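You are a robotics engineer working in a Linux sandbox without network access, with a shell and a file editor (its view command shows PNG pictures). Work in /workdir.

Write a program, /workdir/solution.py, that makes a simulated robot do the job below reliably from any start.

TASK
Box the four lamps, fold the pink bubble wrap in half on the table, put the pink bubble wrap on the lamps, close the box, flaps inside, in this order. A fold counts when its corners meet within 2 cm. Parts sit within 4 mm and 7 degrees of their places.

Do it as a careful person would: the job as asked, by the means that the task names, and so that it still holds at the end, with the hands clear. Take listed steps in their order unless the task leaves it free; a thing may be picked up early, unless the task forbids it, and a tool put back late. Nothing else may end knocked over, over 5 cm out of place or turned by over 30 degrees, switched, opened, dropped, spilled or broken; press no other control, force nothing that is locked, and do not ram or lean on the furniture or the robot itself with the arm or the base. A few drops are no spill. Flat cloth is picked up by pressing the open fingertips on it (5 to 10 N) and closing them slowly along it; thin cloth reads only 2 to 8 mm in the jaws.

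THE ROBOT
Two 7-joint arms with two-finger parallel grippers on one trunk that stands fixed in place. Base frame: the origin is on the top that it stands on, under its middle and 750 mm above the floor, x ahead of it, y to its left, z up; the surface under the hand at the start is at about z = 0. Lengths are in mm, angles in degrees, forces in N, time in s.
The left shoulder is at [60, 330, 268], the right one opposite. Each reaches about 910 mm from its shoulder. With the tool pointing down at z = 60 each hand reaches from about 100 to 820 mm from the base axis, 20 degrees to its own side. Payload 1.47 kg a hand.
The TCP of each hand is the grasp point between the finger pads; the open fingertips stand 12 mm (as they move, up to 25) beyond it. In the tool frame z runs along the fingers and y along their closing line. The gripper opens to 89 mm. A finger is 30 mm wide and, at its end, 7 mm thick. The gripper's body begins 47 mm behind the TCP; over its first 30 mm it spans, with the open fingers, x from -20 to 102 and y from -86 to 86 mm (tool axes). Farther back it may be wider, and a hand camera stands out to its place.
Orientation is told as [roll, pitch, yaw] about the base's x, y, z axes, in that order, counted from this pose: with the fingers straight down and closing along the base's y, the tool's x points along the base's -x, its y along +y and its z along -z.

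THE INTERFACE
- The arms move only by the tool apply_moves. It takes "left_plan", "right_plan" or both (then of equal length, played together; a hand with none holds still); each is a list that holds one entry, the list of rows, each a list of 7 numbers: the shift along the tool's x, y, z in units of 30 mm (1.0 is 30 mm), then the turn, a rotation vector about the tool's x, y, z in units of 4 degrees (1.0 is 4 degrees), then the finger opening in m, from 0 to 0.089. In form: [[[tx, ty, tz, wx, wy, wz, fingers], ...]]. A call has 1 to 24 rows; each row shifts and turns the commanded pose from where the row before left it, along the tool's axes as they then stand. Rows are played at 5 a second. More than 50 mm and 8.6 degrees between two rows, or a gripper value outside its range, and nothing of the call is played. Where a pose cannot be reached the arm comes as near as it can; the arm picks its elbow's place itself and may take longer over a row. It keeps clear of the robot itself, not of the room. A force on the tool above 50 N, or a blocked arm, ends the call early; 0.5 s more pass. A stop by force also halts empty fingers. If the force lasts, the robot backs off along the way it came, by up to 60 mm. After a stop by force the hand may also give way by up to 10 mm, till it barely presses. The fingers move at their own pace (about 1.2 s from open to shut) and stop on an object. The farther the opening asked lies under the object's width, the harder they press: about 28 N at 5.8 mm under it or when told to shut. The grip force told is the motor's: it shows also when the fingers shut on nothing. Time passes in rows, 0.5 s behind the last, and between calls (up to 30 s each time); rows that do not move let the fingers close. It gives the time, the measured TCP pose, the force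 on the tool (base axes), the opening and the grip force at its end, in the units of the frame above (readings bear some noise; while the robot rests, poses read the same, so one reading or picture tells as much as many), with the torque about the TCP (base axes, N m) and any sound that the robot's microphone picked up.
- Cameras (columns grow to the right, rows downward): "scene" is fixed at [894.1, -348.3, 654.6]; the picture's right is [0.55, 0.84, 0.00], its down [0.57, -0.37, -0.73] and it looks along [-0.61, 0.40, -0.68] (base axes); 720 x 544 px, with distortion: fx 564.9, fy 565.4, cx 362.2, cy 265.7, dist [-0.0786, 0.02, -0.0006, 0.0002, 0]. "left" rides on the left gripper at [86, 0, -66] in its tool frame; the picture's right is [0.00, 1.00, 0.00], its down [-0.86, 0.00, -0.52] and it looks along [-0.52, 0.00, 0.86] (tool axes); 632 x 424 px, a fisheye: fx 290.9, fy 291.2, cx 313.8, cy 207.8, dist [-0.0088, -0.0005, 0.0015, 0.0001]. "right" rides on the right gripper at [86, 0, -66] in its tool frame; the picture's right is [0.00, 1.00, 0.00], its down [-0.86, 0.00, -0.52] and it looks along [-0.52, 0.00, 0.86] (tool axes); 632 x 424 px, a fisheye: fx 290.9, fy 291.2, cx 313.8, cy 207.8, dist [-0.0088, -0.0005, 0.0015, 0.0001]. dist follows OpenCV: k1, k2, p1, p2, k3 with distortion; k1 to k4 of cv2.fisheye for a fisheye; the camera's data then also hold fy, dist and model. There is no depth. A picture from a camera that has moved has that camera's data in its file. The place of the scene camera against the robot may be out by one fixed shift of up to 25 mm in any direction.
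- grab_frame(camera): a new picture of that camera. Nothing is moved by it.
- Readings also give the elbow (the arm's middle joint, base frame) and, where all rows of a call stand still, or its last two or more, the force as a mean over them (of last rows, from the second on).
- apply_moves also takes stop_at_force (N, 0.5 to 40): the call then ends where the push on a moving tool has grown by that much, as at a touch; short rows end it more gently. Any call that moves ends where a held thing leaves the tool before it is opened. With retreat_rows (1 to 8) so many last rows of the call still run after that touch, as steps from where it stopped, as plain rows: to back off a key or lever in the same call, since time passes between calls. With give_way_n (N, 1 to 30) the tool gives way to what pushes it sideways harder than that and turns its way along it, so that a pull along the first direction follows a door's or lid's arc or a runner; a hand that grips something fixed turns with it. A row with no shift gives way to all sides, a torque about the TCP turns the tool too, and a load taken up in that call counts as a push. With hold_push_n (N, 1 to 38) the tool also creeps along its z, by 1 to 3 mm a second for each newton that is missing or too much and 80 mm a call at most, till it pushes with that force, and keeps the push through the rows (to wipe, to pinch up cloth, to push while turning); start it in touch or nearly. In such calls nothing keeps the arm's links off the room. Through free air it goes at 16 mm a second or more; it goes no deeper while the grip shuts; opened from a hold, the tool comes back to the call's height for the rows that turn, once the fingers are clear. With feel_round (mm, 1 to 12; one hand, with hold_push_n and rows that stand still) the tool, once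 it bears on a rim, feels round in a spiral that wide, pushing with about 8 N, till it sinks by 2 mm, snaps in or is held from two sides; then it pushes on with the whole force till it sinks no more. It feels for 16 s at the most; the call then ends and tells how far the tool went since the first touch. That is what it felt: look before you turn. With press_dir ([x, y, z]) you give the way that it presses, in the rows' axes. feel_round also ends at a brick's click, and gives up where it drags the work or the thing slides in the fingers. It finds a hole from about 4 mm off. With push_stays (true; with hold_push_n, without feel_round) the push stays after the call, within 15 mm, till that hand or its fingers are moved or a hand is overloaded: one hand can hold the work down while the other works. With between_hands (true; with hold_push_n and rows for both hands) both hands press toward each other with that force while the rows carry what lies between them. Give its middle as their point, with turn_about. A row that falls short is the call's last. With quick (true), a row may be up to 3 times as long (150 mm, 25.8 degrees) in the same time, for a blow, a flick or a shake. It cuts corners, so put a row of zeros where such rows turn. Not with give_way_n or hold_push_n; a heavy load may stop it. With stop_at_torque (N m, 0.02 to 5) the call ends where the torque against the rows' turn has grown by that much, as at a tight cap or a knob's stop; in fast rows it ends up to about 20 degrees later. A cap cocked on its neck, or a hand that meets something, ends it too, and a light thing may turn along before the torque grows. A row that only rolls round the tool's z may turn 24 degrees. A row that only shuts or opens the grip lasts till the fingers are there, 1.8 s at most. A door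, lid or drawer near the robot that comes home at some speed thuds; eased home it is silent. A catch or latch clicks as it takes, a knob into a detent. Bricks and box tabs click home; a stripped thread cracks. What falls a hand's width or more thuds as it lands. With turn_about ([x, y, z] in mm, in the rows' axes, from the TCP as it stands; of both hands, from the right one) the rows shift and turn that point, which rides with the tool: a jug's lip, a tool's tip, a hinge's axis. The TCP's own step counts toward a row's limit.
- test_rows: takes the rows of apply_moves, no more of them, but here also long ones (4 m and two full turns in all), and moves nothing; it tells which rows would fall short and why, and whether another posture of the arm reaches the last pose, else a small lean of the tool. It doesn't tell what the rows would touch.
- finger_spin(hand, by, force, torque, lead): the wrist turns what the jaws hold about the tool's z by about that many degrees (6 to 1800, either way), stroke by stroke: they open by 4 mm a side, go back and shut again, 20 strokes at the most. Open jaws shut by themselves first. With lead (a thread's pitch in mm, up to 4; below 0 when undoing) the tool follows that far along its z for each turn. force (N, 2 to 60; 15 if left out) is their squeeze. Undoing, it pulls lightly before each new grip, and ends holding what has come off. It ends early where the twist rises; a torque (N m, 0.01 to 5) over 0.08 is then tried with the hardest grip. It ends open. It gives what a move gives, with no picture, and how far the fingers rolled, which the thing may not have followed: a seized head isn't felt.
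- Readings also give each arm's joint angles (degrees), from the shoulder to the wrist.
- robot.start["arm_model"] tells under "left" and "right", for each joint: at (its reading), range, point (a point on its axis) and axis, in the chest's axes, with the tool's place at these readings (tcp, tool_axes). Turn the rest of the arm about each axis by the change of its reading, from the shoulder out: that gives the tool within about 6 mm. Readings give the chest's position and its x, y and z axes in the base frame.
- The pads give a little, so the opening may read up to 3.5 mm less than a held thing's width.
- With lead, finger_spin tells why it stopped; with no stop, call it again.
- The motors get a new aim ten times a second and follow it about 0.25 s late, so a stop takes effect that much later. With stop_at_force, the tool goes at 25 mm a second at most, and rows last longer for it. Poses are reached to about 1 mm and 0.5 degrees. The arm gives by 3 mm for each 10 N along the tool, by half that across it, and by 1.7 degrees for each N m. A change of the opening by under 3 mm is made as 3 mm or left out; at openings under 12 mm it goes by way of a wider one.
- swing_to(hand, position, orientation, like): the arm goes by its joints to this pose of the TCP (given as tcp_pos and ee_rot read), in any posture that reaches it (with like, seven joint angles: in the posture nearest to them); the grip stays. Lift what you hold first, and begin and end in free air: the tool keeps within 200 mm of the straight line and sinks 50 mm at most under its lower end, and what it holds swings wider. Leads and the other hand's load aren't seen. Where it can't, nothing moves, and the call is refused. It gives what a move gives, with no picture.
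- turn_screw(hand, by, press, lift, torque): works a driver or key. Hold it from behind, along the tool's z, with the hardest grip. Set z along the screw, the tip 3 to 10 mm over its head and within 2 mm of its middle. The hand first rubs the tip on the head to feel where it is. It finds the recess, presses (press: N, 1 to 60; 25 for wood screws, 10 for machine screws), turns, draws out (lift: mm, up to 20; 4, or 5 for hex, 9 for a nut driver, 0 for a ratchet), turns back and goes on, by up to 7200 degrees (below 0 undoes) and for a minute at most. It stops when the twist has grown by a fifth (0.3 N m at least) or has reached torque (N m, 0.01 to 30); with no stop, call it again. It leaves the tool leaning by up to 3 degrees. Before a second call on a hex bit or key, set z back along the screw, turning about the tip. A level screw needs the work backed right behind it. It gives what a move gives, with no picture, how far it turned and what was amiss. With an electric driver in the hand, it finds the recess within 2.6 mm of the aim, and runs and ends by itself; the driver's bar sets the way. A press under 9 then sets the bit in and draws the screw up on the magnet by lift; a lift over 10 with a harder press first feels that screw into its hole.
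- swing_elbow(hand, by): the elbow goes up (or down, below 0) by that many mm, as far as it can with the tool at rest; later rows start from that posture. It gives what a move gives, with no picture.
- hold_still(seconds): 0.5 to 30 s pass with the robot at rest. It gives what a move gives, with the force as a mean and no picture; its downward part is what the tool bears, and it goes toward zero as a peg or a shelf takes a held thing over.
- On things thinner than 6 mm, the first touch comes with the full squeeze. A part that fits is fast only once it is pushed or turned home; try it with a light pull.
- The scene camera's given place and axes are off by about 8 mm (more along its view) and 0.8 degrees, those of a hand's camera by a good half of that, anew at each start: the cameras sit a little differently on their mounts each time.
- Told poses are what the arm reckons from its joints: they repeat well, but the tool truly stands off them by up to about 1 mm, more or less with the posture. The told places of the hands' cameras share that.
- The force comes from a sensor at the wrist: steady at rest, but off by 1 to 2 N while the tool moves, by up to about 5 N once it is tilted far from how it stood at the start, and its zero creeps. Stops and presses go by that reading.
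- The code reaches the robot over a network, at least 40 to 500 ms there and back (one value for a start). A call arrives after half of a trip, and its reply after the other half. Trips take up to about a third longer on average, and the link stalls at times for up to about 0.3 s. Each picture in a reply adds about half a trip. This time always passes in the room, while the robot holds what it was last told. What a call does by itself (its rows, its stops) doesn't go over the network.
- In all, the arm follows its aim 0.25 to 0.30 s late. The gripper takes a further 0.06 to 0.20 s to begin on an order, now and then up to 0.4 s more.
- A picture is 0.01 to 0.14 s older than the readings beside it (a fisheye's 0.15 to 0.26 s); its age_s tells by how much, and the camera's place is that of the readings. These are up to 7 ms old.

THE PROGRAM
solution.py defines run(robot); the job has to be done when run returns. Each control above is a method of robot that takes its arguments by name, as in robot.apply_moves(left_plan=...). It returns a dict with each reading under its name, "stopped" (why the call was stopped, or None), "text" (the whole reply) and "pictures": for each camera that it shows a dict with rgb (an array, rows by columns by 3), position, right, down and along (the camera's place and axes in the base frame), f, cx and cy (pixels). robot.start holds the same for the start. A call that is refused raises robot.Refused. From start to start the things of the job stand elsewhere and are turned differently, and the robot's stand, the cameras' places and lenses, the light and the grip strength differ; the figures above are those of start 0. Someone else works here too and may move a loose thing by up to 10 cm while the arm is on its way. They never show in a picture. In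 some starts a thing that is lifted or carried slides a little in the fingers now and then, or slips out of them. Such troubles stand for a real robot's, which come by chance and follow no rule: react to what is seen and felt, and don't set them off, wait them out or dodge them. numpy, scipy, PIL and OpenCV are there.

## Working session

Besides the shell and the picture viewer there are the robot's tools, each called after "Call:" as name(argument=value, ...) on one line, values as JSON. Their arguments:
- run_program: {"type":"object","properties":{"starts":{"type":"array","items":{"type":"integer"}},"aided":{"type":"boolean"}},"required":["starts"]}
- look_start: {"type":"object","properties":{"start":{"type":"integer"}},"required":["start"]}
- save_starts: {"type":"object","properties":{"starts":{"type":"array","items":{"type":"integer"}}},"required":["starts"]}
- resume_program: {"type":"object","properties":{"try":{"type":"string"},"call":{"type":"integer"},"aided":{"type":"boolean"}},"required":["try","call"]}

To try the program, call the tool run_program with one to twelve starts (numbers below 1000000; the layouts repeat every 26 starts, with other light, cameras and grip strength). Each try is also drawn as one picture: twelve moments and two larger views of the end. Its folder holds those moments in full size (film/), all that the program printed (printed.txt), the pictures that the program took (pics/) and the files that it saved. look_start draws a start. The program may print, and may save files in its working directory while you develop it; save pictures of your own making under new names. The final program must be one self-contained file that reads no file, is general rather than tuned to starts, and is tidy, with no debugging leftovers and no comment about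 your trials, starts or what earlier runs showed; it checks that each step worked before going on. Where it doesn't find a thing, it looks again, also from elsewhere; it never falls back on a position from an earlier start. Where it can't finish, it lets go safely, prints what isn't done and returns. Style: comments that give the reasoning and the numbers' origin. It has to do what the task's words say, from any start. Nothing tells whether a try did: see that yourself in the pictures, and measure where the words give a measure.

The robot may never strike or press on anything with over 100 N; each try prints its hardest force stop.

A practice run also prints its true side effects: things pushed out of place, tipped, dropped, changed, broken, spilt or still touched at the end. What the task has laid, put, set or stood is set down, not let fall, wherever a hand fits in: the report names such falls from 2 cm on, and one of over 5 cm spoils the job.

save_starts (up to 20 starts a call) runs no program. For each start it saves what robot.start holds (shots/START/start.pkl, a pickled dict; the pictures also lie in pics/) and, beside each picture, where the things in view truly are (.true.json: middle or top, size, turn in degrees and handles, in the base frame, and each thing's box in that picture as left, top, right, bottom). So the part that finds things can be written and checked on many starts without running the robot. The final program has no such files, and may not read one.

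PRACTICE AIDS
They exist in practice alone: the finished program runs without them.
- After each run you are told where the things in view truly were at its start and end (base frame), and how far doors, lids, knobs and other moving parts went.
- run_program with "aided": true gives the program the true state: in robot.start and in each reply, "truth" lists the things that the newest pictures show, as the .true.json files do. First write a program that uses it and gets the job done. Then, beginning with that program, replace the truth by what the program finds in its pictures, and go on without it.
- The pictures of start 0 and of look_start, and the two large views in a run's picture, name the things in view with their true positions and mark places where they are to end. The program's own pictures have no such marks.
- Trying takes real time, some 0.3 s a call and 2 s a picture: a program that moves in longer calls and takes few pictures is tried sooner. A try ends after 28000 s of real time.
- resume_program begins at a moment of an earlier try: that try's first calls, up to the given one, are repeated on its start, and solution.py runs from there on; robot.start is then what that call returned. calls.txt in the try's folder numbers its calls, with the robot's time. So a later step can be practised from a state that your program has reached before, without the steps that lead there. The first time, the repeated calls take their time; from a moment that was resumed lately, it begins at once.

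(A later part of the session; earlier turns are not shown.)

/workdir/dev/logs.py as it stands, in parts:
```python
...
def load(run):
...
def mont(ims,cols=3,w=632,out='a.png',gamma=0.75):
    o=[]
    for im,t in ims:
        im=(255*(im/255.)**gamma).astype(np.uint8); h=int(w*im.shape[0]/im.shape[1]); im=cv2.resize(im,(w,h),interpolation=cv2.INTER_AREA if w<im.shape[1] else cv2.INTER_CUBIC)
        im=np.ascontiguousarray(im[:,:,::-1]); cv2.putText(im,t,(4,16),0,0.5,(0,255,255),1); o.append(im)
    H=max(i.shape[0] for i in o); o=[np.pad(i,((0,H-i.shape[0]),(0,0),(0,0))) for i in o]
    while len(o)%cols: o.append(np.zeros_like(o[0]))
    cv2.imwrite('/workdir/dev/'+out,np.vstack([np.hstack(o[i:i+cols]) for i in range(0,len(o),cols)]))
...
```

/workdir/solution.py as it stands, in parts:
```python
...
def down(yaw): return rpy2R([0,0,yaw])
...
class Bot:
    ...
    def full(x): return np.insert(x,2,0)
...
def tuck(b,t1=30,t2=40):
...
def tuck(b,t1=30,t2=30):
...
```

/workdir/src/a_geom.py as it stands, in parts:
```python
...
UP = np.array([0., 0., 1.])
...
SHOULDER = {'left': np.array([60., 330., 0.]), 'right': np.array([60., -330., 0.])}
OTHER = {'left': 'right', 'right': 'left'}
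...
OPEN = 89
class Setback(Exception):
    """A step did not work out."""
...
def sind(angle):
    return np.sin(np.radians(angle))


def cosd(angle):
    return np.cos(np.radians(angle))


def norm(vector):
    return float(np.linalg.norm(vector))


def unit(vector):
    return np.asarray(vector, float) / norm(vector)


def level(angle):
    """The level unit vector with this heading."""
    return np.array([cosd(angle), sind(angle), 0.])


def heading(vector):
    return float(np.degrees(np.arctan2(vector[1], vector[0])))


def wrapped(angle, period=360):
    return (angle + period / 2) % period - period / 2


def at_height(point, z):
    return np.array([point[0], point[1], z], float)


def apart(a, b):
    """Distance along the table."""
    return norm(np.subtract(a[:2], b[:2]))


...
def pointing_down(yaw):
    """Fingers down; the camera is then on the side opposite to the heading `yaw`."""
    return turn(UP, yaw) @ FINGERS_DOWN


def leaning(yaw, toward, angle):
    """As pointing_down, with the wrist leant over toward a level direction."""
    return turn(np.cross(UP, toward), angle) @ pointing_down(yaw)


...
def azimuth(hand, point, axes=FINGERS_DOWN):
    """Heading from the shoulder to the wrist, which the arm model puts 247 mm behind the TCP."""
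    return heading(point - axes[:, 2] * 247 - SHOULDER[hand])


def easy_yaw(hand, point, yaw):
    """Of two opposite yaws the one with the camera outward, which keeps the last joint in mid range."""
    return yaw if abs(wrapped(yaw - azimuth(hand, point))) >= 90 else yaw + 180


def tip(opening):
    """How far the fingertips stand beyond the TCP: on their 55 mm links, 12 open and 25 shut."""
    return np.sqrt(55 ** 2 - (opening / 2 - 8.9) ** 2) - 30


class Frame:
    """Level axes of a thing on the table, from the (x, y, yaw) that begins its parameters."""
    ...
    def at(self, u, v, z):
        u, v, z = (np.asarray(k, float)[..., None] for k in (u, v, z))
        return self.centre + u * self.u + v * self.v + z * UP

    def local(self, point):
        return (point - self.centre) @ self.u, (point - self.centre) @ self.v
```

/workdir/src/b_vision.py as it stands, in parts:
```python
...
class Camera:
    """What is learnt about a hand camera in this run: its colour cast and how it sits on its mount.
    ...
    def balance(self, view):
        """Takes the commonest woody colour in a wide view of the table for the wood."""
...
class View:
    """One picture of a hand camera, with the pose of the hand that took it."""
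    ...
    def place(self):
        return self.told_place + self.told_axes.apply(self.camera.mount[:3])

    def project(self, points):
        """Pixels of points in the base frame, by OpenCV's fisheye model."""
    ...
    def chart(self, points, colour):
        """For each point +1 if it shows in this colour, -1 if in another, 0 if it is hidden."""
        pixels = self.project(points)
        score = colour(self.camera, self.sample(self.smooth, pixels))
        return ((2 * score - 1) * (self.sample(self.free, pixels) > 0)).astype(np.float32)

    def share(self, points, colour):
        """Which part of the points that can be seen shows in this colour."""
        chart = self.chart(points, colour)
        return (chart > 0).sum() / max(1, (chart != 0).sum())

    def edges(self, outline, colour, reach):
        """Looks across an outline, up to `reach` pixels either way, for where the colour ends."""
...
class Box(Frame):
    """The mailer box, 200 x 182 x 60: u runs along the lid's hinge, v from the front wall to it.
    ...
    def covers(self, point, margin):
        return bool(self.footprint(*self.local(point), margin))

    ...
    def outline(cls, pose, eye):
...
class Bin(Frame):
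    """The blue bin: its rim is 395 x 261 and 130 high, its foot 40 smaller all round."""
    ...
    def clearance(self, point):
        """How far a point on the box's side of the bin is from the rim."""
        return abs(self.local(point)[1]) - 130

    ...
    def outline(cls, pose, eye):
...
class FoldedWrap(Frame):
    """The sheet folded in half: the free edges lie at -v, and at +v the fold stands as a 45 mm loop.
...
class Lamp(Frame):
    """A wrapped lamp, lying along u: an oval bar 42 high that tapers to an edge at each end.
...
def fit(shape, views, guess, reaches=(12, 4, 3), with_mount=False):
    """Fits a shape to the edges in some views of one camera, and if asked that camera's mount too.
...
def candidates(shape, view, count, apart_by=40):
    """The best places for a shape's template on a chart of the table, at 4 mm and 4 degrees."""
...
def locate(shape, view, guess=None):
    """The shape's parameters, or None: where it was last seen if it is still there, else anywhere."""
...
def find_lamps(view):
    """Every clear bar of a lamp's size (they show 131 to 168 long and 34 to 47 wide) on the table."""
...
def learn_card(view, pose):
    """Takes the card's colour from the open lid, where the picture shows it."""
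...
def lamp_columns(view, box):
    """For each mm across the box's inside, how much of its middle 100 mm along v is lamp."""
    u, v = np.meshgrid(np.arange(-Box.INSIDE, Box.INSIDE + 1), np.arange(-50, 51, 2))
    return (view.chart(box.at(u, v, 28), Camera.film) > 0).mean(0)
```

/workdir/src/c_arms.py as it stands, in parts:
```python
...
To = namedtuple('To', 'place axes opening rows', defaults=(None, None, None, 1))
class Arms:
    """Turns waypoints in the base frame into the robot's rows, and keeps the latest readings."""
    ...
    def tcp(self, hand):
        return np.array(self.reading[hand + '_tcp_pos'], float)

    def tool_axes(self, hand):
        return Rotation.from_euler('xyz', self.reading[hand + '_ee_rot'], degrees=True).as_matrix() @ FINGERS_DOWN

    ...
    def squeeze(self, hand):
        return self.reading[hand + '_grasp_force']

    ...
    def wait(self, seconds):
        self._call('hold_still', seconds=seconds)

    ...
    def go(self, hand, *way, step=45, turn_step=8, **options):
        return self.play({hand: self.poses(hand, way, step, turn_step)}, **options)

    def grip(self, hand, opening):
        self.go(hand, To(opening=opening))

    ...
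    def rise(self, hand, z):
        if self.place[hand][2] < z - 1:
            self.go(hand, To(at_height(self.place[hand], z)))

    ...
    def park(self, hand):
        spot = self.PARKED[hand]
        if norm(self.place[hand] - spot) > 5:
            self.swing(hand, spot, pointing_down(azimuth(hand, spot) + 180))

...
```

```bash
cd /workdir/src; cat > d_job.py <<'E'
# ---------------------------------------------------------------- the job

def lower_tip(axes, opening):
    """From the TCP to the lower fingertip's inner edge, for a hand that leans in its closing plane."""
    return axes[:, 2] * tip(opening) - axes[:, 1] * np.sign(axes[2, 1]) * opening / 2


def closing_about(point, axes, start, end, rows):
    """Waypoints that change the opening while the lower fingertip stays at a point."""
    return [To(point - lower_tip(axes, opening), axes, opening) for opening in np.linspace(start, end, rows + 1)[1:]]


def runs(flags):
    """(first, one past last) of each run of true values."""
    return np.flatnonzero(np.diff(np.r_[0, flags, 0])).reshape(-1, 2)


class Job:
    """The steps. The box is slid to two work places, both counted from the bin beside it:

    for packing, with its lid away from the robot, where it covers neither lamps nor wrap;
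    for closing, with its lid to the left, so that one hand is at its front and one behind the lid.
    """

    def __init__(self, robot):
        self.arms = Arms(robot)
        self.bin = self.box = self.wrap = None  # parameters as last seen
        self.lane = None  # y of the packing place

    # ------------------------------------------------------------ getting ready

    def get_ready(self):
        self.arms.park('left')
        self.survey()
        self.bring_box_to_pack()
        self.box = self.calibrate('right', Box, self.box)
        self.arms.park('right')
        self.arms.cameras['left'].balance(self.arms.view('left', np.array([420., self.lane + 330, 0]), 500, 180))
        if self.see_wrap() is not FlatWrap:
            raise Setback('the wrap does not lie open')
        self.wrap = self.calibrate('left', FlatWrap, self.wrap)

    def wide_views(self, hand):
        """Views of the hand's half of the table from high up, one after the other."""
        sign = 1 if hand == 'left' else -1
        for x, y in ((380, 170), (400, 0), (380, 340)):
            yield self.arms.view(hand, np.array([x, sign * y, 0.]), 520, 180)

    def survey(self):
        for view in self.wide_views('right'):
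            view.camera.balance(view)
            if self.bin is None:
                self.bin = locate(Bin, view)
            if self.box is None:
                self.box = locate(Box, view)
            if self.bin is not None and self.box is not None:
                break
        else:
            raise Setback('the box and the bin beside it were not both seen')
        # The flap on the bin's side (167 from the box's middle, x from 418 to 587) stays 20 off the rim.
        out = Bin(self.bin).v * np.sign(Bin(self.bin).v[1])
        self.lane = self.bin[1] + max((130.5 - (x - self.bin[0]) * out[0]) / out[1] for x in (418, 587)) + 187

    def calibrate(self, hand, shape, pose):
        """Finds how a camera sits on its mount: the one mount for which views from all round agree."""
        camera = self.arms.cameras[hand]
        for _ in range(2):
            views = []
            for distance, swing, tilt in ((420, 0, 0), (300, -80, 20), (270, 0, 0), (300, 80, 20)):
                toward = at_height(pose, 0) - SHOULDER[hand]
                target = SHOULDER[hand] + unit(toward) * min(norm(toward), 560) + UP * shape.height
                view = self.arms.view(hand, target, distance, heading(-toward) + swing, tilt)
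                seen = locate(shape, view, pose)
                if seen is not None:
                    # The mount's error explains 20 mm at most; beyond that the thing was moved.
                    views = views + [view] if apart(seen, pose) < 20 else [view]
                    pose = seen
            if len(views) >= 3:
                fitted, support = fit(shape, views, pose, with_mount=True)
                if support > .65:
                    return fitted
                camera.mount = np.zeros(6)
        raise Setback(f'the views of the {hand} camera do not agree')

    # ------------------------------------------------------------ moving the box

    def spot_box(self, view):
        pose = locate(Box, view, self.box)
        if pose is not None:
            self.box = pose
            learn_card(view, pose)
        return pose is not None

    def see_box(self):
        """The right camera's view from above the box."""
        self.arms.park('left')
        view = self.arms.view('right', at_height(self.box, 50), 300)
        if self.spot_box(view) and apart(view.place, self.box) < 40:
            return view
        if any(self.spot_box(wide) for wide in self.wide_views('right')):
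            view = self.arms.view('right', at_height(self.box, 50), 300)
            if self.spot_box(view):
                return view
        raise Setback('the open box is not to be seen')

    def bring_box_to_pack(self):
        return self.bring_box(np.array([500., self.lane, 0]), -90)

    def bring_box_to_close(self):
        return self.bring_box(np.array([480., self.lane + 130, 0]), 0)

    def bring_box(self, spot, yaw):
        """Slides the box to a place unless it is there. Gives the view that shows it there."""
        turning_spot = np.array([430., self.lane + 35, 0])  # the flaps swing clear of the bin here
        for _ in range(5):
            view = self.see_box()
            box = Box(self.box)
            if apart(box.centre, spot) < 15 and abs(box.yaw - yaw) < 5:
                return view
            # The gripper's body, 86 to each side, must clear the bin, and the arm its own shoulder.
            wall = box.at(0, -90, 0)
            lack = max(100 - Bin(self.bin).clearance(wall), 200 - apart(wall, SHOULDER['right']))
            if lack > 0:
                self.nudge_box(unit(turning_spot + (0, 40, 0) - box.centre), lack + 30)
            elif abs(box.yaw - yaw) > 15:
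                self.drag_box([(turning_spot, None), (turning_spot, yaw), (spot, yaw)])
            else:
                self.drag_box([(spot, yaw)])
        raise Setback('the box does not come to its work place')

    def nudge_box(self, direction, distance):
        """Pushes the box from inside with the shut fingers, their tips between lamps (45) and rim (60)."""
        arms, box = self.arms, Box(self.box)
        to_wall = min(85 / max(abs(direction @ box.u), 1e-3), 75 / max(abs(direction @ box.v), 1e-3))
        start = box.centre + direction * (to_wall - 25)
        arms.swing('right', start + UP * arms.SWING_HEIGHT, pointing_down(easy_yaw('right', start, box.yaw)))
        arms.go('right', To(start + UP * 120, opening=0, rows=6), To(start + UP * 73))
        arms.shift('right', direction * (25 + distance), step=12)
        arms.go('right', To(arms.place['right'] - direction * 10), To(arms.place['right'] + UP * 100, opening=OPEN))

    def drag_box(self, stations):
        """Slides the box through (middle, yaw) stations, held by the top 13 mm of its front wall."""
        arms, box = self.arms, Box(self.box)

        def grasp(centre, yaw, z):
            return Frame([*centre[:2], yaw]).at(0, -90, z)

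        def wrist_travel(flip):
            facing = azimuth('right', grasp(box.centre, box.yaw, 0))
            now = (box.yaw + flip - facing) % 360
            return max(abs(now - 180 + (0 if yaw is None else yaw - box.yaw)
                           - azimuth('right', grasp(centre, box.yaw if yaw is None else yaw, 0)) + facing)
                       for centre, yaw in [(box.centre, None), *stations])

        flip = min((0, 180), key=wrist_travel)
        arms.swing('right', grasp(box.centre, box.yaw, 230), pointing_down(box.yaw + flip))
        arms.grip('right', 40)
        if not self.spot_box(arms.look('right')) or apart(self.box, box.centre) > 25:
            return
        box = Box(self.box)
        arms.go('right', To(grasp(box.centre, box.yaw, 95), pointing_down(box.yaw + flip)))
        if arms.go('right', To(grasp(box.centre, box.yaw, 71)), step=6, stop_at_force=8):
            return
        arms.grip('right', 0)
        way, centre, yaw = [], box.centre, box.yaw
        for next_centre, next_yaw in stations:
            next_yaw = yaw if next_yaw is None else next_yaw
            count = int(abs(next_yaw - yaw) / 6) + 1
            for k in np.arange(1, count + 1) / count:
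                between = yaw + (next_yaw - yaw) * k
                way.append(To(grasp(centre + (next_centre - centre) * k, between, 71), pointing_down(between + flip)))
            centre, yaw = next_centre, next_yaw
        arms.go('right', *way, step=20)
        arms.grip('right', 24)
        arms.go('right', To(arms.place['right'] + UP * 45), To(at_height(arms.place['right'], 210), opening=OPEN))

    # ------------------------------------------------------------ the lamps

    def box_lamps(self):
        """Side by side the lamps take 186 of the 196 mm, and a finger needs 15 beside a wall.

        So the two wide ones go in first, one near each wall; the fingers then spread what is in
        the box to the walls before the next goes into the gap, the short one last.
        """
        spread_for = None
        for _ in range(12):
            view = self.bring_box_to_pack()
            filled = lamp_columns(view, Box(self.box)) > .5
            # One to four lamps show 47, 94, 129 and 169 wide.
            packed = int(np.searchsorted((20, 68, 111, 149), filled.sum()))
            if packed == 4:
                return
            first, last = max(runs(~filled), key=lambda run: run[1] - run[0])
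            shown = np.array([filled[:first].sum(), filled[last:].sum()])
            counts = np.round(shown / 43)
            gap = np.array([first, last - 1]) - Box.INSIDE + np.minimum(counts, 1) * (2, -2)
            widest_gap = (Box.INSIDE - shown - 4 * counts) * (-1, 1)
            if spread_for != packed and np.ptp(gap) < min(np.ptp(widest_gap), 100) - 4:
                self.spread(gap, widest_gap)
                spread_for = packed
                continue
            lamps = self.see_lamps(4 - packed)
            lamp = max(lamps, key=lambda pose: pose[4] if packed < 2 else pose[3])
            # The right arm reaches 700 with the fingers down.
            hand = 'right' if apart(lamp, SHOULDER['right']) < 690 else 'left'
            lamp = self.pick_lamp(hand, lamp)
            play = max(0, (np.ptp(gap) - lamp[4] - Lamp.BULGE) / 2 - 15.5)
            self.put_lamp(hand, lamp, gap.mean() + (play if counts[1] <= counts[0] else -play))
        raise Setback('the four lamps are not all in the box')

    def see_lamps(self, wanted):
        """The lamps outside the box and the bin; if some are missing, it looks from elsewhere."""
        most = []
        for x, y, distance in ((300, 300, 400), (400, 220, 480), (240, 380, 380), (300, 60, 480)):
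            toward = np.array([x, self.lane + y, 0.]) - SHOULDER['right']
            view = self.arms.view('right', SHOULDER['right'] + unit(toward) * min(norm(toward), 600), distance)
            lamps = [pose for pose in find_lamps(view) if not Box(self.box).covers(at_height(pose, 0), 0)
                     and Bin(self.bin).clearance(at_height(pose, 0)) > 0 and pose[1] > self.bin[1]]
            if len(lamps) >= wanted:
                return lamps
            most = max(most, lamps, key=len)
        if not most:
            raise Setback('a lamp is not to be seen')
        return most

    @staticmethod
    def lamp_grasp_height(lamp):
        """The fingertips go down to 13 above the table, below the lamp's widest part."""
        return 13 + tip(lamp[4] + Lamp.BULGE)

    def pick_lamp(self, hand, lamp):
        arms = self.arms
        arms.park(OTHER[hand])
        yaw = easy_yaw(hand, at_height(lamp, 0), lamp[2])
        arms.swing(hand, at_height(lamp, arms.SWING_HEIGHT), pointing_down(yaw))
        arms.go(hand, To(at_height(lamp, 135), opening=lamp[4] + 20, rows=3))
        seen, support = fit(Lamp, [arms.look(hand)], lamp, reaches=(20, 8, 5))
        if support < .6 or abs(seen[3] - lamp[3]) > 14:
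            raise Setback('the lamp is no longer where it was seen')
        lamp, width = seen, seen[4] + Lamp.BULGE
        yaw += wrapped(lamp[2] - yaw, 180)
        arms.go(hand, To(at_height(lamp, 76), pointing_down(yaw), width + 14))
        if arms.go(hand, To(at_height(lamp, self.lamp_grasp_height(lamp))), step=6, stop_at_force=6):
            raise Setback('the fingers met something beside the lamp')
        # The lamps are glass: 8 mm under their width holds with about 13 N, half the full squeeze.
        arms.go(hand, To(opening=width + 1, rows=2), To(opening=width - 8, rows=3), To())
        for _ in range(2):
            if arms.squeeze(hand) < 7:
                arms.go(hand, To(opening=arms.opening[hand] - 3, rows=2), To())
        if arms.squeeze(hand) < 5:
            raise Setback('the fingers closed on no lamp')
        # An end that lies under a flap is first drawn out from there.
        frame, box = Frame(lamp), Box(self.box)
        for shift in sorted(range(-90, 91, 10), key=abs):
            if not any(box.covers(frame.at(shift + end * lamp[3] / 2, side * width / 2, 0), 4)
                       for end in (-1, 1) for side in (-1, 1)):
                if shift:
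                    arms.go(hand, To(arms.place[hand] + UP * 5), To(arms.place[hand] + UP * 5 + frame.u * shift), step=12)
                break
        arms.go(hand, To(at_height(arms.place[hand], 120), rows=3))
        return lamp

    def put_lamp(self, hand, lamp, u):
        arms, box, seat = self.arms, Box(self.box), self.lamp_grasp_height(lamp)
        yaw = easy_yaw(hand, box.at(u, 0, 0), box.yaw + 90)
        arms.go(hand, To(box.at(u, 0, 120), pointing_down(yaw)), To(box.at(u, 0, seat + 68)))
        # One picture shows whether the box is still there and how the lamp sits in the fingers.
        for _ in range(3):
            view, planned = arms.look(hand), box
            if not self.spot_box(view):
                raise Setback('the box is not to be seen under the lamp')
            box = Box(self.box)
            yaw += wrapped(box.yaw - planned.yaw)
            if apart(box.centre, planned.centre) < 15:
                break
            arms.go(hand, To(at_height(arms.place[hand], 135)), To(box.at(u, 0, 135), pointing_down(yaw)),
                    To(box.at(u, 0, seat + 68)))
        forward = -level(yaw)
        aim = box.at(u, 0, 0) - forward * self.lamp_offset(hand, view, lamp, seat)
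        # The long lamps have 2.5 mm to spare at each end. Where one meets the rim (it then stops
        # over 30 high), it is tried a little to either side.
        for dodge in (0, 4, -4, 9, -9):
            spot = aim + forward * dodge
            arms.go(hand, To(at_height(arms.place[hand], seat + 66)), To(spot + UP * (seat + 66), pointing_down(yaw)))
            arms.go(hand, To(spot + UP * (seat + 4)), step=5, stop_at_force=5)
            if arms.tcp(hand)[2] < seat + 30:
                arms.grip(hand, arms.width(hand) + 7)
                arms.shift(hand, UP * 60, step=15)
                return
        raise Setback('the lamp does not go into the box')

    def lamp_offset(self, hand, view, lamp, seat):
        """How far the held lamp's middle is from the TCP along the tool's x, by the end under the camera."""
        arms = self.arms
        x, y = np.meshgrid(np.arange(25., 125), np.arange(-8., 9, 2))
        points = arms.tcp(hand) + np.stack([x, y, np.full(x.shape, seat - 22)], -1) @ arms.tool_axes(hand).T
        film = view.chart(points, Camera.film).mean(0) > 0
        if film[:15].mean() < .6:
            raise Setback('the lamp is not in the fingers')
        end = 25 + max(runs(film), key=lambda run: run[1] - run[0])[1] - .5
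        return end - (lamp[3] / 2 + 2.5)

    def spread(self, gap, widest_gap):
        """Opens the fingers (9 thick each) in a gap, so that they push the lamps to the walls."""
        arms, box = self.arms, Box(self.box)
        axes = pointing_down(easy_yaw('right', box.centre, box.yaw + 90))
        arms.swing('right', box.at(gap.mean(), 0, arms.SWING_HEIGHT), axes)
        arms.go('right', To(box.at(gap.mean(), 0, 85), opening=0, rows=6))
        arms.go('right', To(box.at(gap.mean(), 0, 38)), step=6, stop_at_force=5)
        opening = min(np.ptp(widest_gap) - 18, OPEN)
        arms.go('right', To(box.at(widest_gap.mean(), 0, arms.place['right'][2]), opening=opening, rows=10))
        arms.go('right', To(opening=opening - 8, rows=2), To(arms.place['right'] + UP * 70))

    # ------------------------------------------------------------ the wrap

    def see_wrap(self):
        """Finds the wrap on the table with the left camera. Gives its shape, flat or folded."""
        arms = self.arms
        arms.park('right')
        for x, y, distance in ((500, 380, 420), (400, 250, 500), (450, 520, 500)):
            view = arms.view('left', np.array([x, self.lane + y, 0.]), distance, 180)
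            for shape in (FlatWrap, FoldedWrap):
                self.wrap = locate(shape, view)
                if self.wrap is not None:
                    return shape
        raise Setback('the wrap is not to be seen lying open or folded')

    def fold_wrap(self):
        if self.see_wrap() is FlatWrap:
            self.pinch_middle()
            self.lay_folded()
        self.see_fold()

    def see_fold(self):
        """Looks at the folded wrap from straight above."""
        self.arms.park('right')
        view = self.arms.view('left', Frame(self.wrap).at(0, -75, 0), 280, 180)
        pose = locate(FoldedWrap, view, self.wrap)
        if pose is None:
            raise Setback('the wrap does not lie folded')
        self.wrap = pose
        return view

    def pinch_middle(self):
        """Pinched up in its middle, the sheet hangs in two equal halves."""
        arms = self.arms
        # Pinched square, this sheet hangs askew; a turn of the jaws by 12 degrees evens that out.
        skew = 12.2
        arms.swing('left', at_height(self.wrap, arms.SWING_HEIGHT), pointing_down(self.wrap[2] + 180 + skew))
        pose = locate(FlatWrap, arms.look('left'), self.wrap)
        if pose is None or apart(pose, self.wrap) > 30:
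            raise Setback('the wrap is no longer where it was seen')
        self.wrap, opening = pose, 60
        axes = pointing_down(pose[2] + 180 + skew)
        arms.go('left', To(at_height(pose, 80), axes, opening), To(at_height(pose, tip(opening) + 14)))
        arms.go('left', To(at_height(pose, tip(opening) - 5)), step=3, stop_at_force=3)
        arms.go('left', To(), To(opening=0, rows=12), To(rows=2), hold_push_n=7)
        arms.go('left', To(arms.place['left'] + UP * 180, pointing_down(180)), step=20)
        if not self.holds_wrap(arms.look('left')):
            raise Setback('the wrap did not come up with the fingers')

    def holds_wrap(self, view):
        """The fold of a held sheet runs from between the fingertips toward the camera."""
        arms = self.arms
        x, z = np.meshgrid(np.arange(25., 70, 3), np.arange(10., 30, 3))
        points = arms.tcp('left') + np.stack([x, np.zeros(x.shape), z], -1) @ arms.tool_axes('left').T
        flat = fit(FlatWrap, [view], self.wrap[:3])[1] > .6
        return view.share(points, Camera.pink) > .5 and not flat

    def lay_folded(self):
        """The hanging edges touch the table together; the hand then draws the fold away and down."""
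        arms = self.arms
        # Beyond where the open lid will lie (to 410 from the lane), and short of the other things.
        fold = Frame([540, self.lane + 560, 0])
        axes = leaning(180, fold.v, 45)

        def tips_at(v, z):
            return To(fold.at(0, v, z) - axes[:, 2] * 24, axes)

        arms.go('left', tips_at(-165, 170), step=15, turn_step=6)
        arms.go('left', *[tips_at(v, z) for v, z in ((-115, 120), (-65, 70), (-25, 35), (0, 12))], step=12)
        # The loop swells as it is let go. The hand backs off with it, so as not to roll the upper half.
        point = arms.place['left'] + lower_tip(axes, 7)
        way = closing_about(point, axes, 7, 70, 8)
        arms.go('left', *[to._replace(place=to.place + fold.v * .7 * max(0, to.opening - 15)) for to in way])
        here = arms.place['left']
        arms.go('left', To(here + fold.v * 15 + UP * 2), To(here + fold.v * 25 + UP * 80), step=20)
        self.wrap = np.array([*fold.centre[:2], 0, *FoldedWrap.rest])

    def cover_lamps(self):
        view = self.bring_box_to_close()
        if not self.wrap_is_inside(view):
            self.see_fold()
            self.take_by_fold()
            self.lay_in_box()
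            if not self.wrap_is_inside(self.see_box()):
                raise Setback('the wrap does not lie inside the box')

    def wrap_is_inside(self, view):
        box = Box(self.box)
        u, v = np.meshgrid(np.arange(-130, 131, 4), np.arange(-120, 121, 4))
        pink = view.chart(box.at(u, v, 62), Camera.pink) > 0
        return pink[(abs(u) < 60) & (abs(v) < 45)].mean() > .9 and pink[(abs(u) > 110) | (abs(v) > 103)].mean() < .02

    def take_by_fold(self):
        """One finger slides under the loop; closed to 17 only, the jaws hold it without shifting the halves."""
        arms, sheet = self.arms, Frame(self.wrap)
        axes, opening = leaning(sheet.yaw + 180, sheet.v, 45), 66
        point = sheet.at(0, -18, 9)
        ready = point - lower_tip(axes, opening)
        arms.swing('left', at_height(ready + sheet.v * 45, arms.SWING_HEIGHT), axes)
        arms.go('left', To(ready + sheet.v * 45 + UP * 60, opening=opening), To(ready + sheet.v * 40), step=20)
        arms.go('left', To(ready), step=8)
        arms.go('left', *closing_about(point, axes, opening, 17, 8), To(rows=3))
        here = arms.place['left']
        arms.go('left', *[To(here + sheet.v * v + UP * z) for v, z in ((-30, 60), (-80, 170), (-85, 250))], step=15)

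    def lay_in_box(self):
        """As on the table: the free edges touch the lamps near the front, the fold goes to the hinge."""
        arms, box, opening = self.arms, Box(self.box), self.arms.opening['left']
        axes = leaning(box.yaw + 180, box.v, 45)

        def tip_at(v, z):
            return To(box.at(0, v, z) - lower_tip(axes, opening), axes)

        arms.go('left', tip_at(-40, 245), step=20)
        arms.wait(1)
        if not self.holds_wrap(arms.look('left')):
            raise Setback('the wrap is not in the fingers')
        arms.go('left', *[tip_at(v, z) for v, z in ((-40, 205), (-35, 175), (-5, 125), (25, 85), (50, 56))], step=12)
        arms.go('left', *closing_about(box.at(0, 50, 56), axes, opening, 70, 6))
        here = arms.place['left']
        arms.go('left', To(here + box.v * 25 + UP * 10), To(here + box.v * 45 + UP * 30), step=10)
        arms.shift('left', box.v * 90 + UP * 120, step=20)

    # ------------------------------------------------------------ closing

    def close_box(self):
        self.see_box()
        # Each flap shoves the wrap's upper half sideways. The sheet's own skew is toward +u, so
        # the +u flap comes last and takes some of it back.
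        for side in (-1, 1):
            self.fold_flap(side)
        self.see_flaps()
        self.lower_lid()
        self.tuck_in()
        self.see_lid()

    def fold_flap(self, side):
        """The shut fingers slide under the flap from the front, sweep it over and press it flat."""
        arms, box = self.arms, Box(self.box)
        axes = leaning(box.yaw + 90, -box.v, 40)

        def tips_at(u, v, z):
            return To(box.at(side * u, v, z) - axes[:, 2] * tip(0), axes, 0)

        arms.swing('right', tips_at(150, -125, 190).place, axes)
        arms.go('right', tips_at(150, -125, 170), tips_at(150, -125, 22))
        arc = (150, -72, 22), (148, -72, 50), (140, -70, 78), (122, -66, 98), (100, -60, 108), (72, -58, 102), (55, -58, 85)
        arms.go('right', *[tips_at(*point) for point in arc], step=14)
        arms.go('right', tips_at(50, -58, 71), step=5)
        arms.wait(3)  # the crease sets a little; let go, the flap springs back to about 36 degrees
        arms.go('right', tips_at(55, -58, 90), tips_at(70, -60, 130), tips_at(70, -90, 170), step=20)
        self.box[4 if side < 0 else 5] = 36

    def see_flaps(self):
        self.see_box()

    def on_lid(self, angle):
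        """Where the left hand's shut fingers, leant 40 degrees back, go to hold the lid at an angle.

        First their flat lifts the lid's end from below, then their tips push on its outer face,
        nearer to the hinge as it comes down, so as to leave room for the other hand.
        """
        box = Box(self.box)
        axes = leaning(box.yaw + 90, box.v, 40)
        outward = box.v * sind(angle) + UP * cosd(angle)
        if angle > 130:
            point = box.on_lid(angle, 0, 176) + axes[:, 2] * 16 - axes[:, 0] * 16.5
        elif angle > 40:
            point = box.on_lid(angle, 0, 160) + outward * 1.5 - axes[:, 0] * 15
        else:
            point = box.on_lid(angle, 0, np.interp(angle, (12, 40), (150, 130))) + outward * 1.5 + axes[:, 0] * 15
        return To(point - axes[:, 2] * tip(0), axes, 0)

    def right_tips_at(self, v, z, lean):
        """The right hand from the front, open to 80, with the lower edge of its fingertips at (v, z)."""
        box = Box(self.box)
        axes = leaning(box.yaw + 90, -box.v, lean)
        return To(box.at(0, v, z) - axes[:, 2] * tip(80) - axes[:, 0] * 15, axes, 80)

    def lower_lid(self):
        """The right hand holds both flaps down, one with each finger, till the lid is over them."""
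        arms, box = self.arms, Box(self.box)
        hover = self.right_tips_at(-72, 188, 45)
        arms.swing('right', at_height(hover.place, max(hover.place[2], arms.SWING_HEIGHT)), hover.axes)
        arms.go('right', self.right_tips_at(-72, 150, 45)._replace(rows=5))
        arms.go('right', self.right_tips_at(-72, 68, 45), step=12)
        arms.go('right', self.right_tips_at(-72, 58, 45), step=3)
        # The open lid sags by a few degrees; the fingers come in below that, from beyond the tuck.
        under = self.on_lid(max(self.box[3] + 3, 188.5))
        behind = under.place + box.v * 50
        arms.swing('left', at_height(behind, 230), under.axes)
        arms.go('left', To(behind + UP * 60, opening=0, rows=5), To(behind, rows=3), under._replace(rows=3))
        arms.go('left', *[self.on_lid(angle) for angle in np.linspace(188.5, 35, 22)[1:]], step=25)
        here = arms.place['right']
        arms.go('right', To(here + UP * 6), To(here + UP * 8 - box.v * 60), step=15)
        arms.go('left', *[self.on_lid(angle) for angle in (28, 20, 14, 12.2)])

    def tuck_in(self):
        """The tuck stands at 68 degrees and so points past the front wall; it has to be bent to 90."""
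        arms = self.arms
        arms.go('right', self.right_tips_at(-135, 106, 55))
        # Card springs back the less the longer it is held: first the lid's hinge and the flaps are set.
        arms.go('left', self.on_lid(4), step=6)
        arms.go('left', self.on_lid(-2), step=2, stop_at_force=2)
        arms.wait(30)
        arms.go('left', self.on_lid(12.2), step=12)
        # The right fingertips follow the tuck's end on its arc; then the lid comes down and they leave.
        arc = [(-110, 106), (-104, 103), (-102, 95), (-99, 88), (-94, 81), (-89, 76)] + [(-84, 73)] * 4
        right = [self.right_tips_at(v, z, 55) for v, z in arc + [(-105, 73), (-125, 73), (-125, 73)]]
        left = [self.on_lid(angle) for angle in [12.2] * 7 + [10.3, 7.7, 6.2, 3.9, 1.7, 0]]
        arms.play({'right': [to[:3] for to in right], 'left': [to[:3] for to in left]})
        arms.wait(30)
        arms.shift('left', UP * 28, step=1.5)  # eased off slowly, the lid gathers no speed to jump open
        arms.shift('left', UP * 62)
        arms.go('right', self.right_tips_at(-150, 200, 55))

    def see_lid(self):
        self.arms.park('left')
        box = Box(self.box)
        self.arms.view('right', box.at(0, 0, 50), 280, box.yaw + 180, 45)

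    # ------------------------------------------------------------ when something went wrong

    def let_go(self):
        """Sets down whatever a hand may hold, opens it and lifts it clear."""
        arms = self.arms
        for hand in SHOULDER:
            if arms.squeeze(hand) > 4 and arms.width(hand) > 25:
                arms.go(hand, To(at_height(arms.place[hand], 28)), step=6, stop_at_force=4)
            if arms.opening[hand] < 60:
                arms.grip(hand, min(arms.width(hand) + 20, OPEN))
            arms.rise(hand, arms.SWING_HEIGHT)
            arms.grip(hand, OPEN)


def run(robot):
    job = Job(robot)
    steps = [('make room and set up the cameras', job.get_ready, 3),
             ('box the four lamps', job.box_lamps, 7),
             ('fold the wrap in half', job.fold_wrap, 4),
             ('put the wrap on the lamps', job.cover_lamps, 4),
             ('close the box', job.close_box, 1)]
    for number, (name, step, attempts) in enumerate(steps):
        for _ in range(attempts):
            try:
                step()
                break
            except Setback as setback:
                print(f'Could not {name}: {setback}')
                try:
                    job.let_go()
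                except Setback as second:
                    print(f'Could not lift the hands clear: {second}')
        else:
            print('Not done:', '; '.join(name for name, _, _ in steps[number:]))
            return
    print('Done.')
E
cat > z_harness.py <<'E'


# ================= practice harness (never part of the final file) =================
import pickle, copy, functools, traceback
np.set_printoptions(precision=1, suppress=True, linewidth=200)
LOG, TRUTH, STATES, STACK = [], {}, {}, []
class Tap:
    def __init__(s, robot):
        s.r, s.start, s.Refused, s.n = robot, robot.start, robot.Refused, 0; s.take(robot.start)
    def take(s, rep):
        tr = rep.get('truth') or []
        if isinstance(tr, dict): tr = tr.get('things', tr)
        for t in tr:
            n = t['name']
            if 'wrapped lamp' in n: n = 'lamp%d' % round(max(t['size']))
            TRUTH[n] = t
        if rep.get('heard') and 'thud' not in str(rep['heard']): print('  HEARD', rep['heard'], rep.get('clock'))
        if rep.get('stopped') and 'as was asked' not in rep['stopped']: print('  STOP', s.n, rep['stopped'][:150])
        return rep
    def __getattr__(s, name):
        def call(**kw):
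            s.n += 1; return s.take(getattr(s.r, name)(**kw))
        return call
def say(*a): print(*a, file=NOTES, flush=True)
def wst():
    w = TRUTH.get('pink bubble wrap')
    if not w: return ''
    C = np.array(w['own_corners']); ex = unit(C[3]-C[0]); ey = np.cross(UP, ex)
    d = [(int((C[i]-C[j])@ex), int((C[i]-C[j])@ey)) for i, j in ((1, 0), (2, 3))]
    return 'wrap top%d d%s%s gaps %.0f %.0f' % (w['top_z'], *d, norm(C[0]-C[1]), norm(C[2]-C[3]))
def bst(job):
    b = TRUTH.get('mailer box')
    if not b or job.box is None: return ''
    return 'boxerr %s ' % (job.box[:3]-[*b['centre'][:2], b['yaw']]) + ' '.join('%s%.0f' % (k[11:13], TRUTH[k]['now']) for k in sorted(TRUTH) if k.startswith('mailer box '))
def lst(job):
    b = TRUTH.get('mailer box')
    if not b: return ''
    f = Frame([*b['centre'][:2], b['yaw']])
    return ' '.join('%s(%d,%d,%d)' % (n[4:], *f.local(np.array(t['centre'])), t['centre'][2]) for n, t in TRUTH.items() if n[:4] == 'lamp' and n != 'lamps' and apart(t['centre'], f.centre) < 130)
def tapped(name):
    f = getattr(Job, name)
    @functools.wraps(f)
    def g(job, *a, **k):
        STACK.append(name); arms = job.arms
        STATES[arms.robot.n] = STATES.get(arms.robot.n) or dict(at=name, bin=job.bin, box=copy.deepcopy(job.box), wrap=copy.deepcopy(job.wrap), lane=job.lane, opening=dict(arms.opening), cams={h: dict(vars(c)) for h, c in arms.cameras.items()})
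        pickle.dump(STATES, open('states.pkl', 'wb')); n0 = arms.robot.n
        try: r = f(job, *a, **k)
        except Setback as e: say('  '*len(STACK)+name, n0, 'SETBACK', e); raise
        finally: STACK.pop()
        extra = ''
        if name in ('calibrate',): extra = '%s %s' % (r, arms.cameras[a[0]].mount)
        elif name == 'survey': extra = 'lane %.0f bin %s %s' % (job.lane, job.bin, bst(job))
        elif name in ('see_box', 'drag_box', 'nudge_box'): extra = '%s %s %s' % (job.box, bst(job), lst(job))
        elif name == 'see_lamps': extra = ' '.join(str(p[:5]) for p in r)
        elif name == 'pick_lamp': extra = '%s %s w%.1f f%.1f' % (a[0], r[:5], arms.width(a[0]), arms.squeeze(a[0]))
        elif name == 'lamp_offset': extra = '%.1f' % r
        elif name == 'put_lamp': extra = 'u%.0f high %.0f %s' % (a[2], arms.place[a[0]][2]-60-job.lamp_grasp_height(a[1]), lst(job))
        elif name == 'spread': extra = '%s %s %s' % (*a, lst(job))
        elif name in ('see_fold', 'see_wrap', 'pinch_middle', 'take_by_fold'): extra = '%s w%.1f %s' % (job.wrap, arms.width('left'), wst())
        else: extra = '%s %s %s' % (r if isinstance(r, (bool, float, np.bool_, tuple, np.ndarray, list)) else '', wst(), bst(job))
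        say('  '*len(STACK)+name, '%d-%d t%.0f' % (n0, arms.robot.n, arms.reading['clock']), extra)
        if name in LOUD: print(name, extra)
        return r
    setattr(Job, name, g)
LOUD = ('see_fold', 'close_box')
for name, f in list(vars(Job).items()):
    if callable(f) and not isinstance(f, staticmethod) and name[0] != '_' and name not in ('wide_views', 'spot_box', 'on_lid', 'right_tips_at', 'bring_box', 'bring_box_to_pack', 'bring_box_to_close'): tapped(name)
plain_look = Arms.look
def look(arms, hand):
    v = plain_look(arms, hand)
    LOG.append(dict(tag=STACK[-1] if STACK else '', stack=list(STACK), n=arms.robot.n, cam=hand, truth=copy.deepcopy(TRUTH), p=arms.tcp(hand), R=arms.tool_axes(hand), g=arms.width(hand), camera=dict(vars(v.camera))))
    pickle.dump(LOG, open('log.pkl', 'wb'))
    return v
Arms.look = look
plain_run = run
def run(robot):
    global NOTES
    NOTES = open('notes.txt', 'w')
    plain_run(Tap(robot))
E
cat > mk.sh <<'E'
#!/bin/bash
# mk.sh [extra files] : practice build ; mk.sh final : the final file
cd /workdir/src
if [ "$1" = final ]; then cat a_geom.py b_vision.py c_arms.py d_job.py > ../solution.py; else cat a_geom.py b_vision.py c_arms.py d_job.py z_harness.py "$@" > ../solution.py; fi
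cat a_geom.py b_vision.py c_arms.py d_job.py > /workdir/dev/sol.py
python3 -m py_compile ../solution.py
E
chmod +x mk.sh; ./mk.sh; cd ../dev; cat > t9.py <<'E'
from sol import *
import logs,pickle,time
np.set_printoptions(precision=1,suppress=True,linewidth=200)
M=pickle.load(open('mounts.pkl','rb'))
for run in ('041_start2','041_start4','041_start6','041_start20','041_start27','041_start38'):
    L=logs.load(run); cams={h:Camera() for h in SHOULDER}; print(run)
    for e in L:
        h=e['cam']; cam=cams[h]; v=View(cam,e['pic'],e['p'],e['R'],e['g']); T=e['truth']; b=T['mailer box']; tag=e['tag']; t=time.time()
        xt=np.array([*b['centre'][:2],b['yaw'],T['mailer box lid']['now'],T['mailer box left flap']['now'],T['mailer box right flap']['now']])
        if tag=='survey':
            cam.balance(v)
            if h=='right': print('  survey',locate(Box,v)-xt,locate(Bin,v),'%.1fs'%(time.time()-t))
            else: print('  wrap',locate(FlatWrap,v))
            cam.mount=M[run,h][0]
        if tag in('empty','two','three','four') or tag.startswith('held'):
            x,s=fit(Box,[v],xt+[3,-3,1,0,0,0]); learn_card(v,x); f=lamp_columns(v,Box(x))>.5
            print('  ',tag,h[0],(x-xt)[:3],'%.2f'%s,*((f.sum(),(runs(f)-98).tolist()) if tag[0]!='h' else ()))
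        if tag=='lamps': print('  lamps',*[p[:5] for p in find_lamps(v)],'%.1fs'%(time.time()-t))
        if tag=='foldtop':
            w=T['pink bubble wrap']; C=np.array(w['corners']); C=C[np.argsort(C[:,1])][2:]; C=C[np.argsort(C[:,0])]; n=C.mean(0)
            x,s=fit(FoldedWrap,[v],[n[0],n[1],0,170,148,148]); print('  fold',x,'%.2f'%s,'truth nose',n[:2],heading(C[1]-C[0]),locate(FoldedWrap,v),locate(FlatWrap,v))
E
python3 t9.py
```

```text
041_start2
  wrap [536.8 117.   -0.2]
  survey [ 1.6 -4.2  0.1  0.9  1.5 -0.7] None 0.7s
   empty r [ 1.3 -1.3 -0.1] 0.95 0 []
  lamps [259.3 113.5   4.2 159.6  33.7] 0.4s
   heldlamp158 r [ 1.3 -1.3 -0.2] 0.71
   heldlamp170 r [ 0.5 -1.2  0.1] 0.71
   two r [ 1.  -1.5 -0.1] 0.96 93 [[-80, -34], [33, 80]]
   heldlamp171 r [ 1.  -0.7 -0.1] 0.74
   three r [ 1.4 -1.  -0.1] 0.94 131 [[-95, -48], [-3, 30], [46, 97]]
   heldlamp134 r [ 1.  -1.1 -0.2] 0.67
   four r [ 1.4 -1.5 -0.2] 0.94 172 [[-95, -47], [-37, 1], [10, 96]]
  fold [585.2 264.1   1.8 176.8 148.  148. ] 0.50 truth nose [592.5 260.5] -0.33505921860912397 [582.5 265.5   3.5 177.  130.5 136.7] None
041_start4
  wrap [545.4 215.5   0.6]Traceback (most recent call last):
  File "/workdir/dev/t9.py", line 12, in <module>
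    if h=='right': print('  survey',locate(Box,v)-xt,locate(Bin,v),'%.1fs'%(time.time()-t))
                                    ~~~~~~~~~~~~~^~~
TypeError: unsupported operand type(s) for -: 'NoneType' and 'float'
```

```bash
cd /workdir/dev; cat > dbg.py <<'E'
from sol import *
import logs
def draw(v,shape,poses,k=2):
    im=cv2.resize(v.rgb,None,fx=k,fy=k,interpolation=cv2.INTER_CUBIC).clip(0,255).astype(np.uint8); im[cv2.resize(v.free,None,fx=k,fy=k)==0]//=2
    for x in poses:
        o=shape.outline(x,v.place); e=v.edges(o,shape.colour,4)
        for p in v.project(o[0]): cv2.circle(im,tuple((p*k+k/2).astype(int).tolist()),2,(255,0,0),-1)
        for p in e.pixels[e.found]: cv2.circle(im,tuple((p*k+k/2).astype(int).tolist()),1,(0,255,0),-1)
    return im
E
cat > t10.py <<'E'
from dbg import *
import pickle
np.set_printoptions(precision=2,suppress=True,linewidth=200)
M=pickle.load(open('mounts.pkl','rb')); ims=[]
for run in ('041_start2','041_start4'):
    L=logs.load(run); cams={h:Camera() for h in SHOULDER}; print(run)
    for e in L:
        h=e['cam']; cam=cams[h]; v=View(cam,e['pic'],e['p'],e['R'],e['g']); tag=e['tag']
        if tag=='survey':
            cam.balance(v)
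            if h=='right':
              for sh in (Box,Bin):
                F=[(c,)+fit(sh,[v],c) for c in candidates(sh,v,2)]; print(sh.__name__,*F,sep='\n  ')
                if (sh is Bin)==(run[-1]=='2'): ims.append((draw(v,sh,[F[0][1]]),run))
            cam.mount=M[run,h][0]
        if tag=='lamps':
            F=[(c,)+fit(Lamp,[v],c,reaches=(22,8,5)) for c in candidates(Lamp,v,12,30)]; print(*F,sep='\n  '); ims.append((draw(v,Lamp,[f[1] for f in F]),run))
logs.mont(ims,2,950)
E
python3 t10.py
```

```text
041_start2
Box
  (array([ 512., -212.,  -44.,  182.,  180.,  152.]), array([ 513.64, -211.22,  -42.93,  181.84,  181.64,  151.44]), np.float64(0.6))
  (array([ 508., -112., -152.,  182.,  180.,  152.]), array([ 509.18, -122.17, -150.82,  182.16,  179.85,  151.21]), np.float64(0.030303030303030304))
Bin
  (array([ 404., -532.,   -6.]), array([ 402.  , -540.96,   -5.24]), np.float64(0.5))
  (array([ 472., -480.,   86.]), array([ 474.55, -480.92,   84.9 ]), np.float64(0.34375))
(array([340., 256.,  -2., 152.,  41.,  20.]), array([341.42, 256.65,  -3.98, 160.95,  45.24,  20.  ]), np.float64(0.5714285714285714))
  (array([368.,  36.,   6., 152.,  41.,  20.]), array([368.42,  35.12,   8.06, 132.79,  46.94,  20.  ]), np.float64(0.21428571428571427))
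  (array([372., 256.,  -2., 152.,  41.,  20.]), array([341.51, 256.62,  -3.92, 161.06,  45.23,  20.  ]), np.float64(0.5714285714285714))
  (array([308., 260.,  -6., 152.,  41.,  20.]), array([341.33, 256.62,  -3.92, 160.86,  45.26,  20.  ]), np.float64(0.5714285714285714))
  (array([292., 184.,  -6., 152.,  41.,  20.]), array([298.08, 181.89,  -2.01, 124.38,  35.89,  20.  ]), np.float64(0.5))
  (array([256., 112.,   6., 152.,  41.,  20.]), array([259.32, 113.52,   4.17, 159.65,  33.72,  20.  ]), np.float64(0.8125))
  (array([400.,  40.,   6., 152.,  41.,  20.]), array([373.05,  35.79,   5.11, 141.57,  45.66,  20.  ]), np.float64(0.21428571428571427))
  (array([336.,  32.,   6., 152.,  41.,  20.]), array([355.06,  32.45,   7.66, 161.49,  44.66,  20.  ]), np.float64(0.14285714285714285))
  (array([324., 180.,  -6., 152.,  41.,  20.]), array([315.34, 181.35,  -3.08, 156.51,  36.81,  20.  ]), np.float64(0.2857142857142857))
  (array([288., 116.,   6., 152.,  41.,  20.]), array([259.17, 113.54,   4.09, 159.59,  33.77,  20.  ]), np.float64(0.78125))
  (array([404., 252.,  -2., 152.,  41.,  20.]), array([404.04, 252.47,  -3.99, 151.99,  44.2 ,  20.  ]), np.float64(0.0))
041_start4
Box
  (array([288., -80., -20., 182., 180., 152.]), array([283.45, -80.05, -21.54, 183.52, 183.71, 148.93]), np.float64(0.4))
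  (array([ 276., -120.,  -20.,  182.,  180.,  152.]), array([ 267.68, -121.37,  -21.32,  183.03,  182.96,  148.14]), np.float64(0.0))
Bin
  (array([ 396., -420.,   -6.]), array([ 394.17, -422.3 ,   -5.54]), np.float64(0.7272727272727273))
  (array([ 436., -424.,   -6.]), array([ 405.94, -423.48,   -5.59]), np.float64(0.2608695652173913))
(array([280., 356.,   6., 152.,  41.,  20.]), array([285.02, 356.46,   7.72, 162.19,  45.1 ,  20.  ]), np.float64(0.8125))
  (array([324., 112.,  26., 152.,  41.,  20.]), array([325.16, 113.68,  23.71, 145.36,  46.49,  20.  ]), np.float64(0.6428571428571429))
  (array([308., 208.,   6., 152.,  41.,  20.]), array([311.84, 208.56,   3.55, 159.62,  32.44,  20.  ]), np.float64(0.7857142857142857))
  (array([312., 360.,  10., 152.,  41.,  20.]), array([285.06, 356.46,   7.74, 162.13,  45.12,  20.  ]), np.float64(0.8125))
  (array([248., 352.,   6., 152.,  41.,  20.]), array([273.63, 354.75,   7.94, 139.12,  45.63,  20.  ]), np.float64(0.5))
  (array([312., 276.,   2., 152.,  41.,  20.]), array([318.59, 275.57,   2.03, 123.98,  36.31,  20.  ]), np.float64(0.5))
  (array([296., 100.,  26., 152.,  41.,  20.]), array([312.35, 107.9 ,  25.1 , 117.06,  47.6 ,  20.  ]), np.float64(0.6428571428571429))
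  (array([352., 124.,  26., 152.,  41.,  20.]), array([325.33, 113.69,  23.92, 145.51,  46.63,  20.  ]), np.float64(0.6428571428571429))
  (array([340., 212.,   6., 152.,  41.,  20.]), array([311.87, 208.6 ,   3.42, 159.53,  32.69,  20.  ]), np.float64(0.7857142857142857))
  (array([344., 276.,   2., 152.,  41.,  20.]), array([336.59, 275.94,   1.55, 156.  ,  36.53,  20.  ]), np.float64(0.2857142857142857))
  (array([276., 208.,   6., 152.,  41.,  20.]), array([311.76, 208.54,   3.63, 159.54,  32.58,  20.  ]), np.float64(0.7857142857142857))
  (array([280., 276.,  -2., 152.,  41.,  20.]), array([299.52, 275.63,   1.04, 161.83,  36.91,  20.  ]), np.float64(0.21428571428571427))
```

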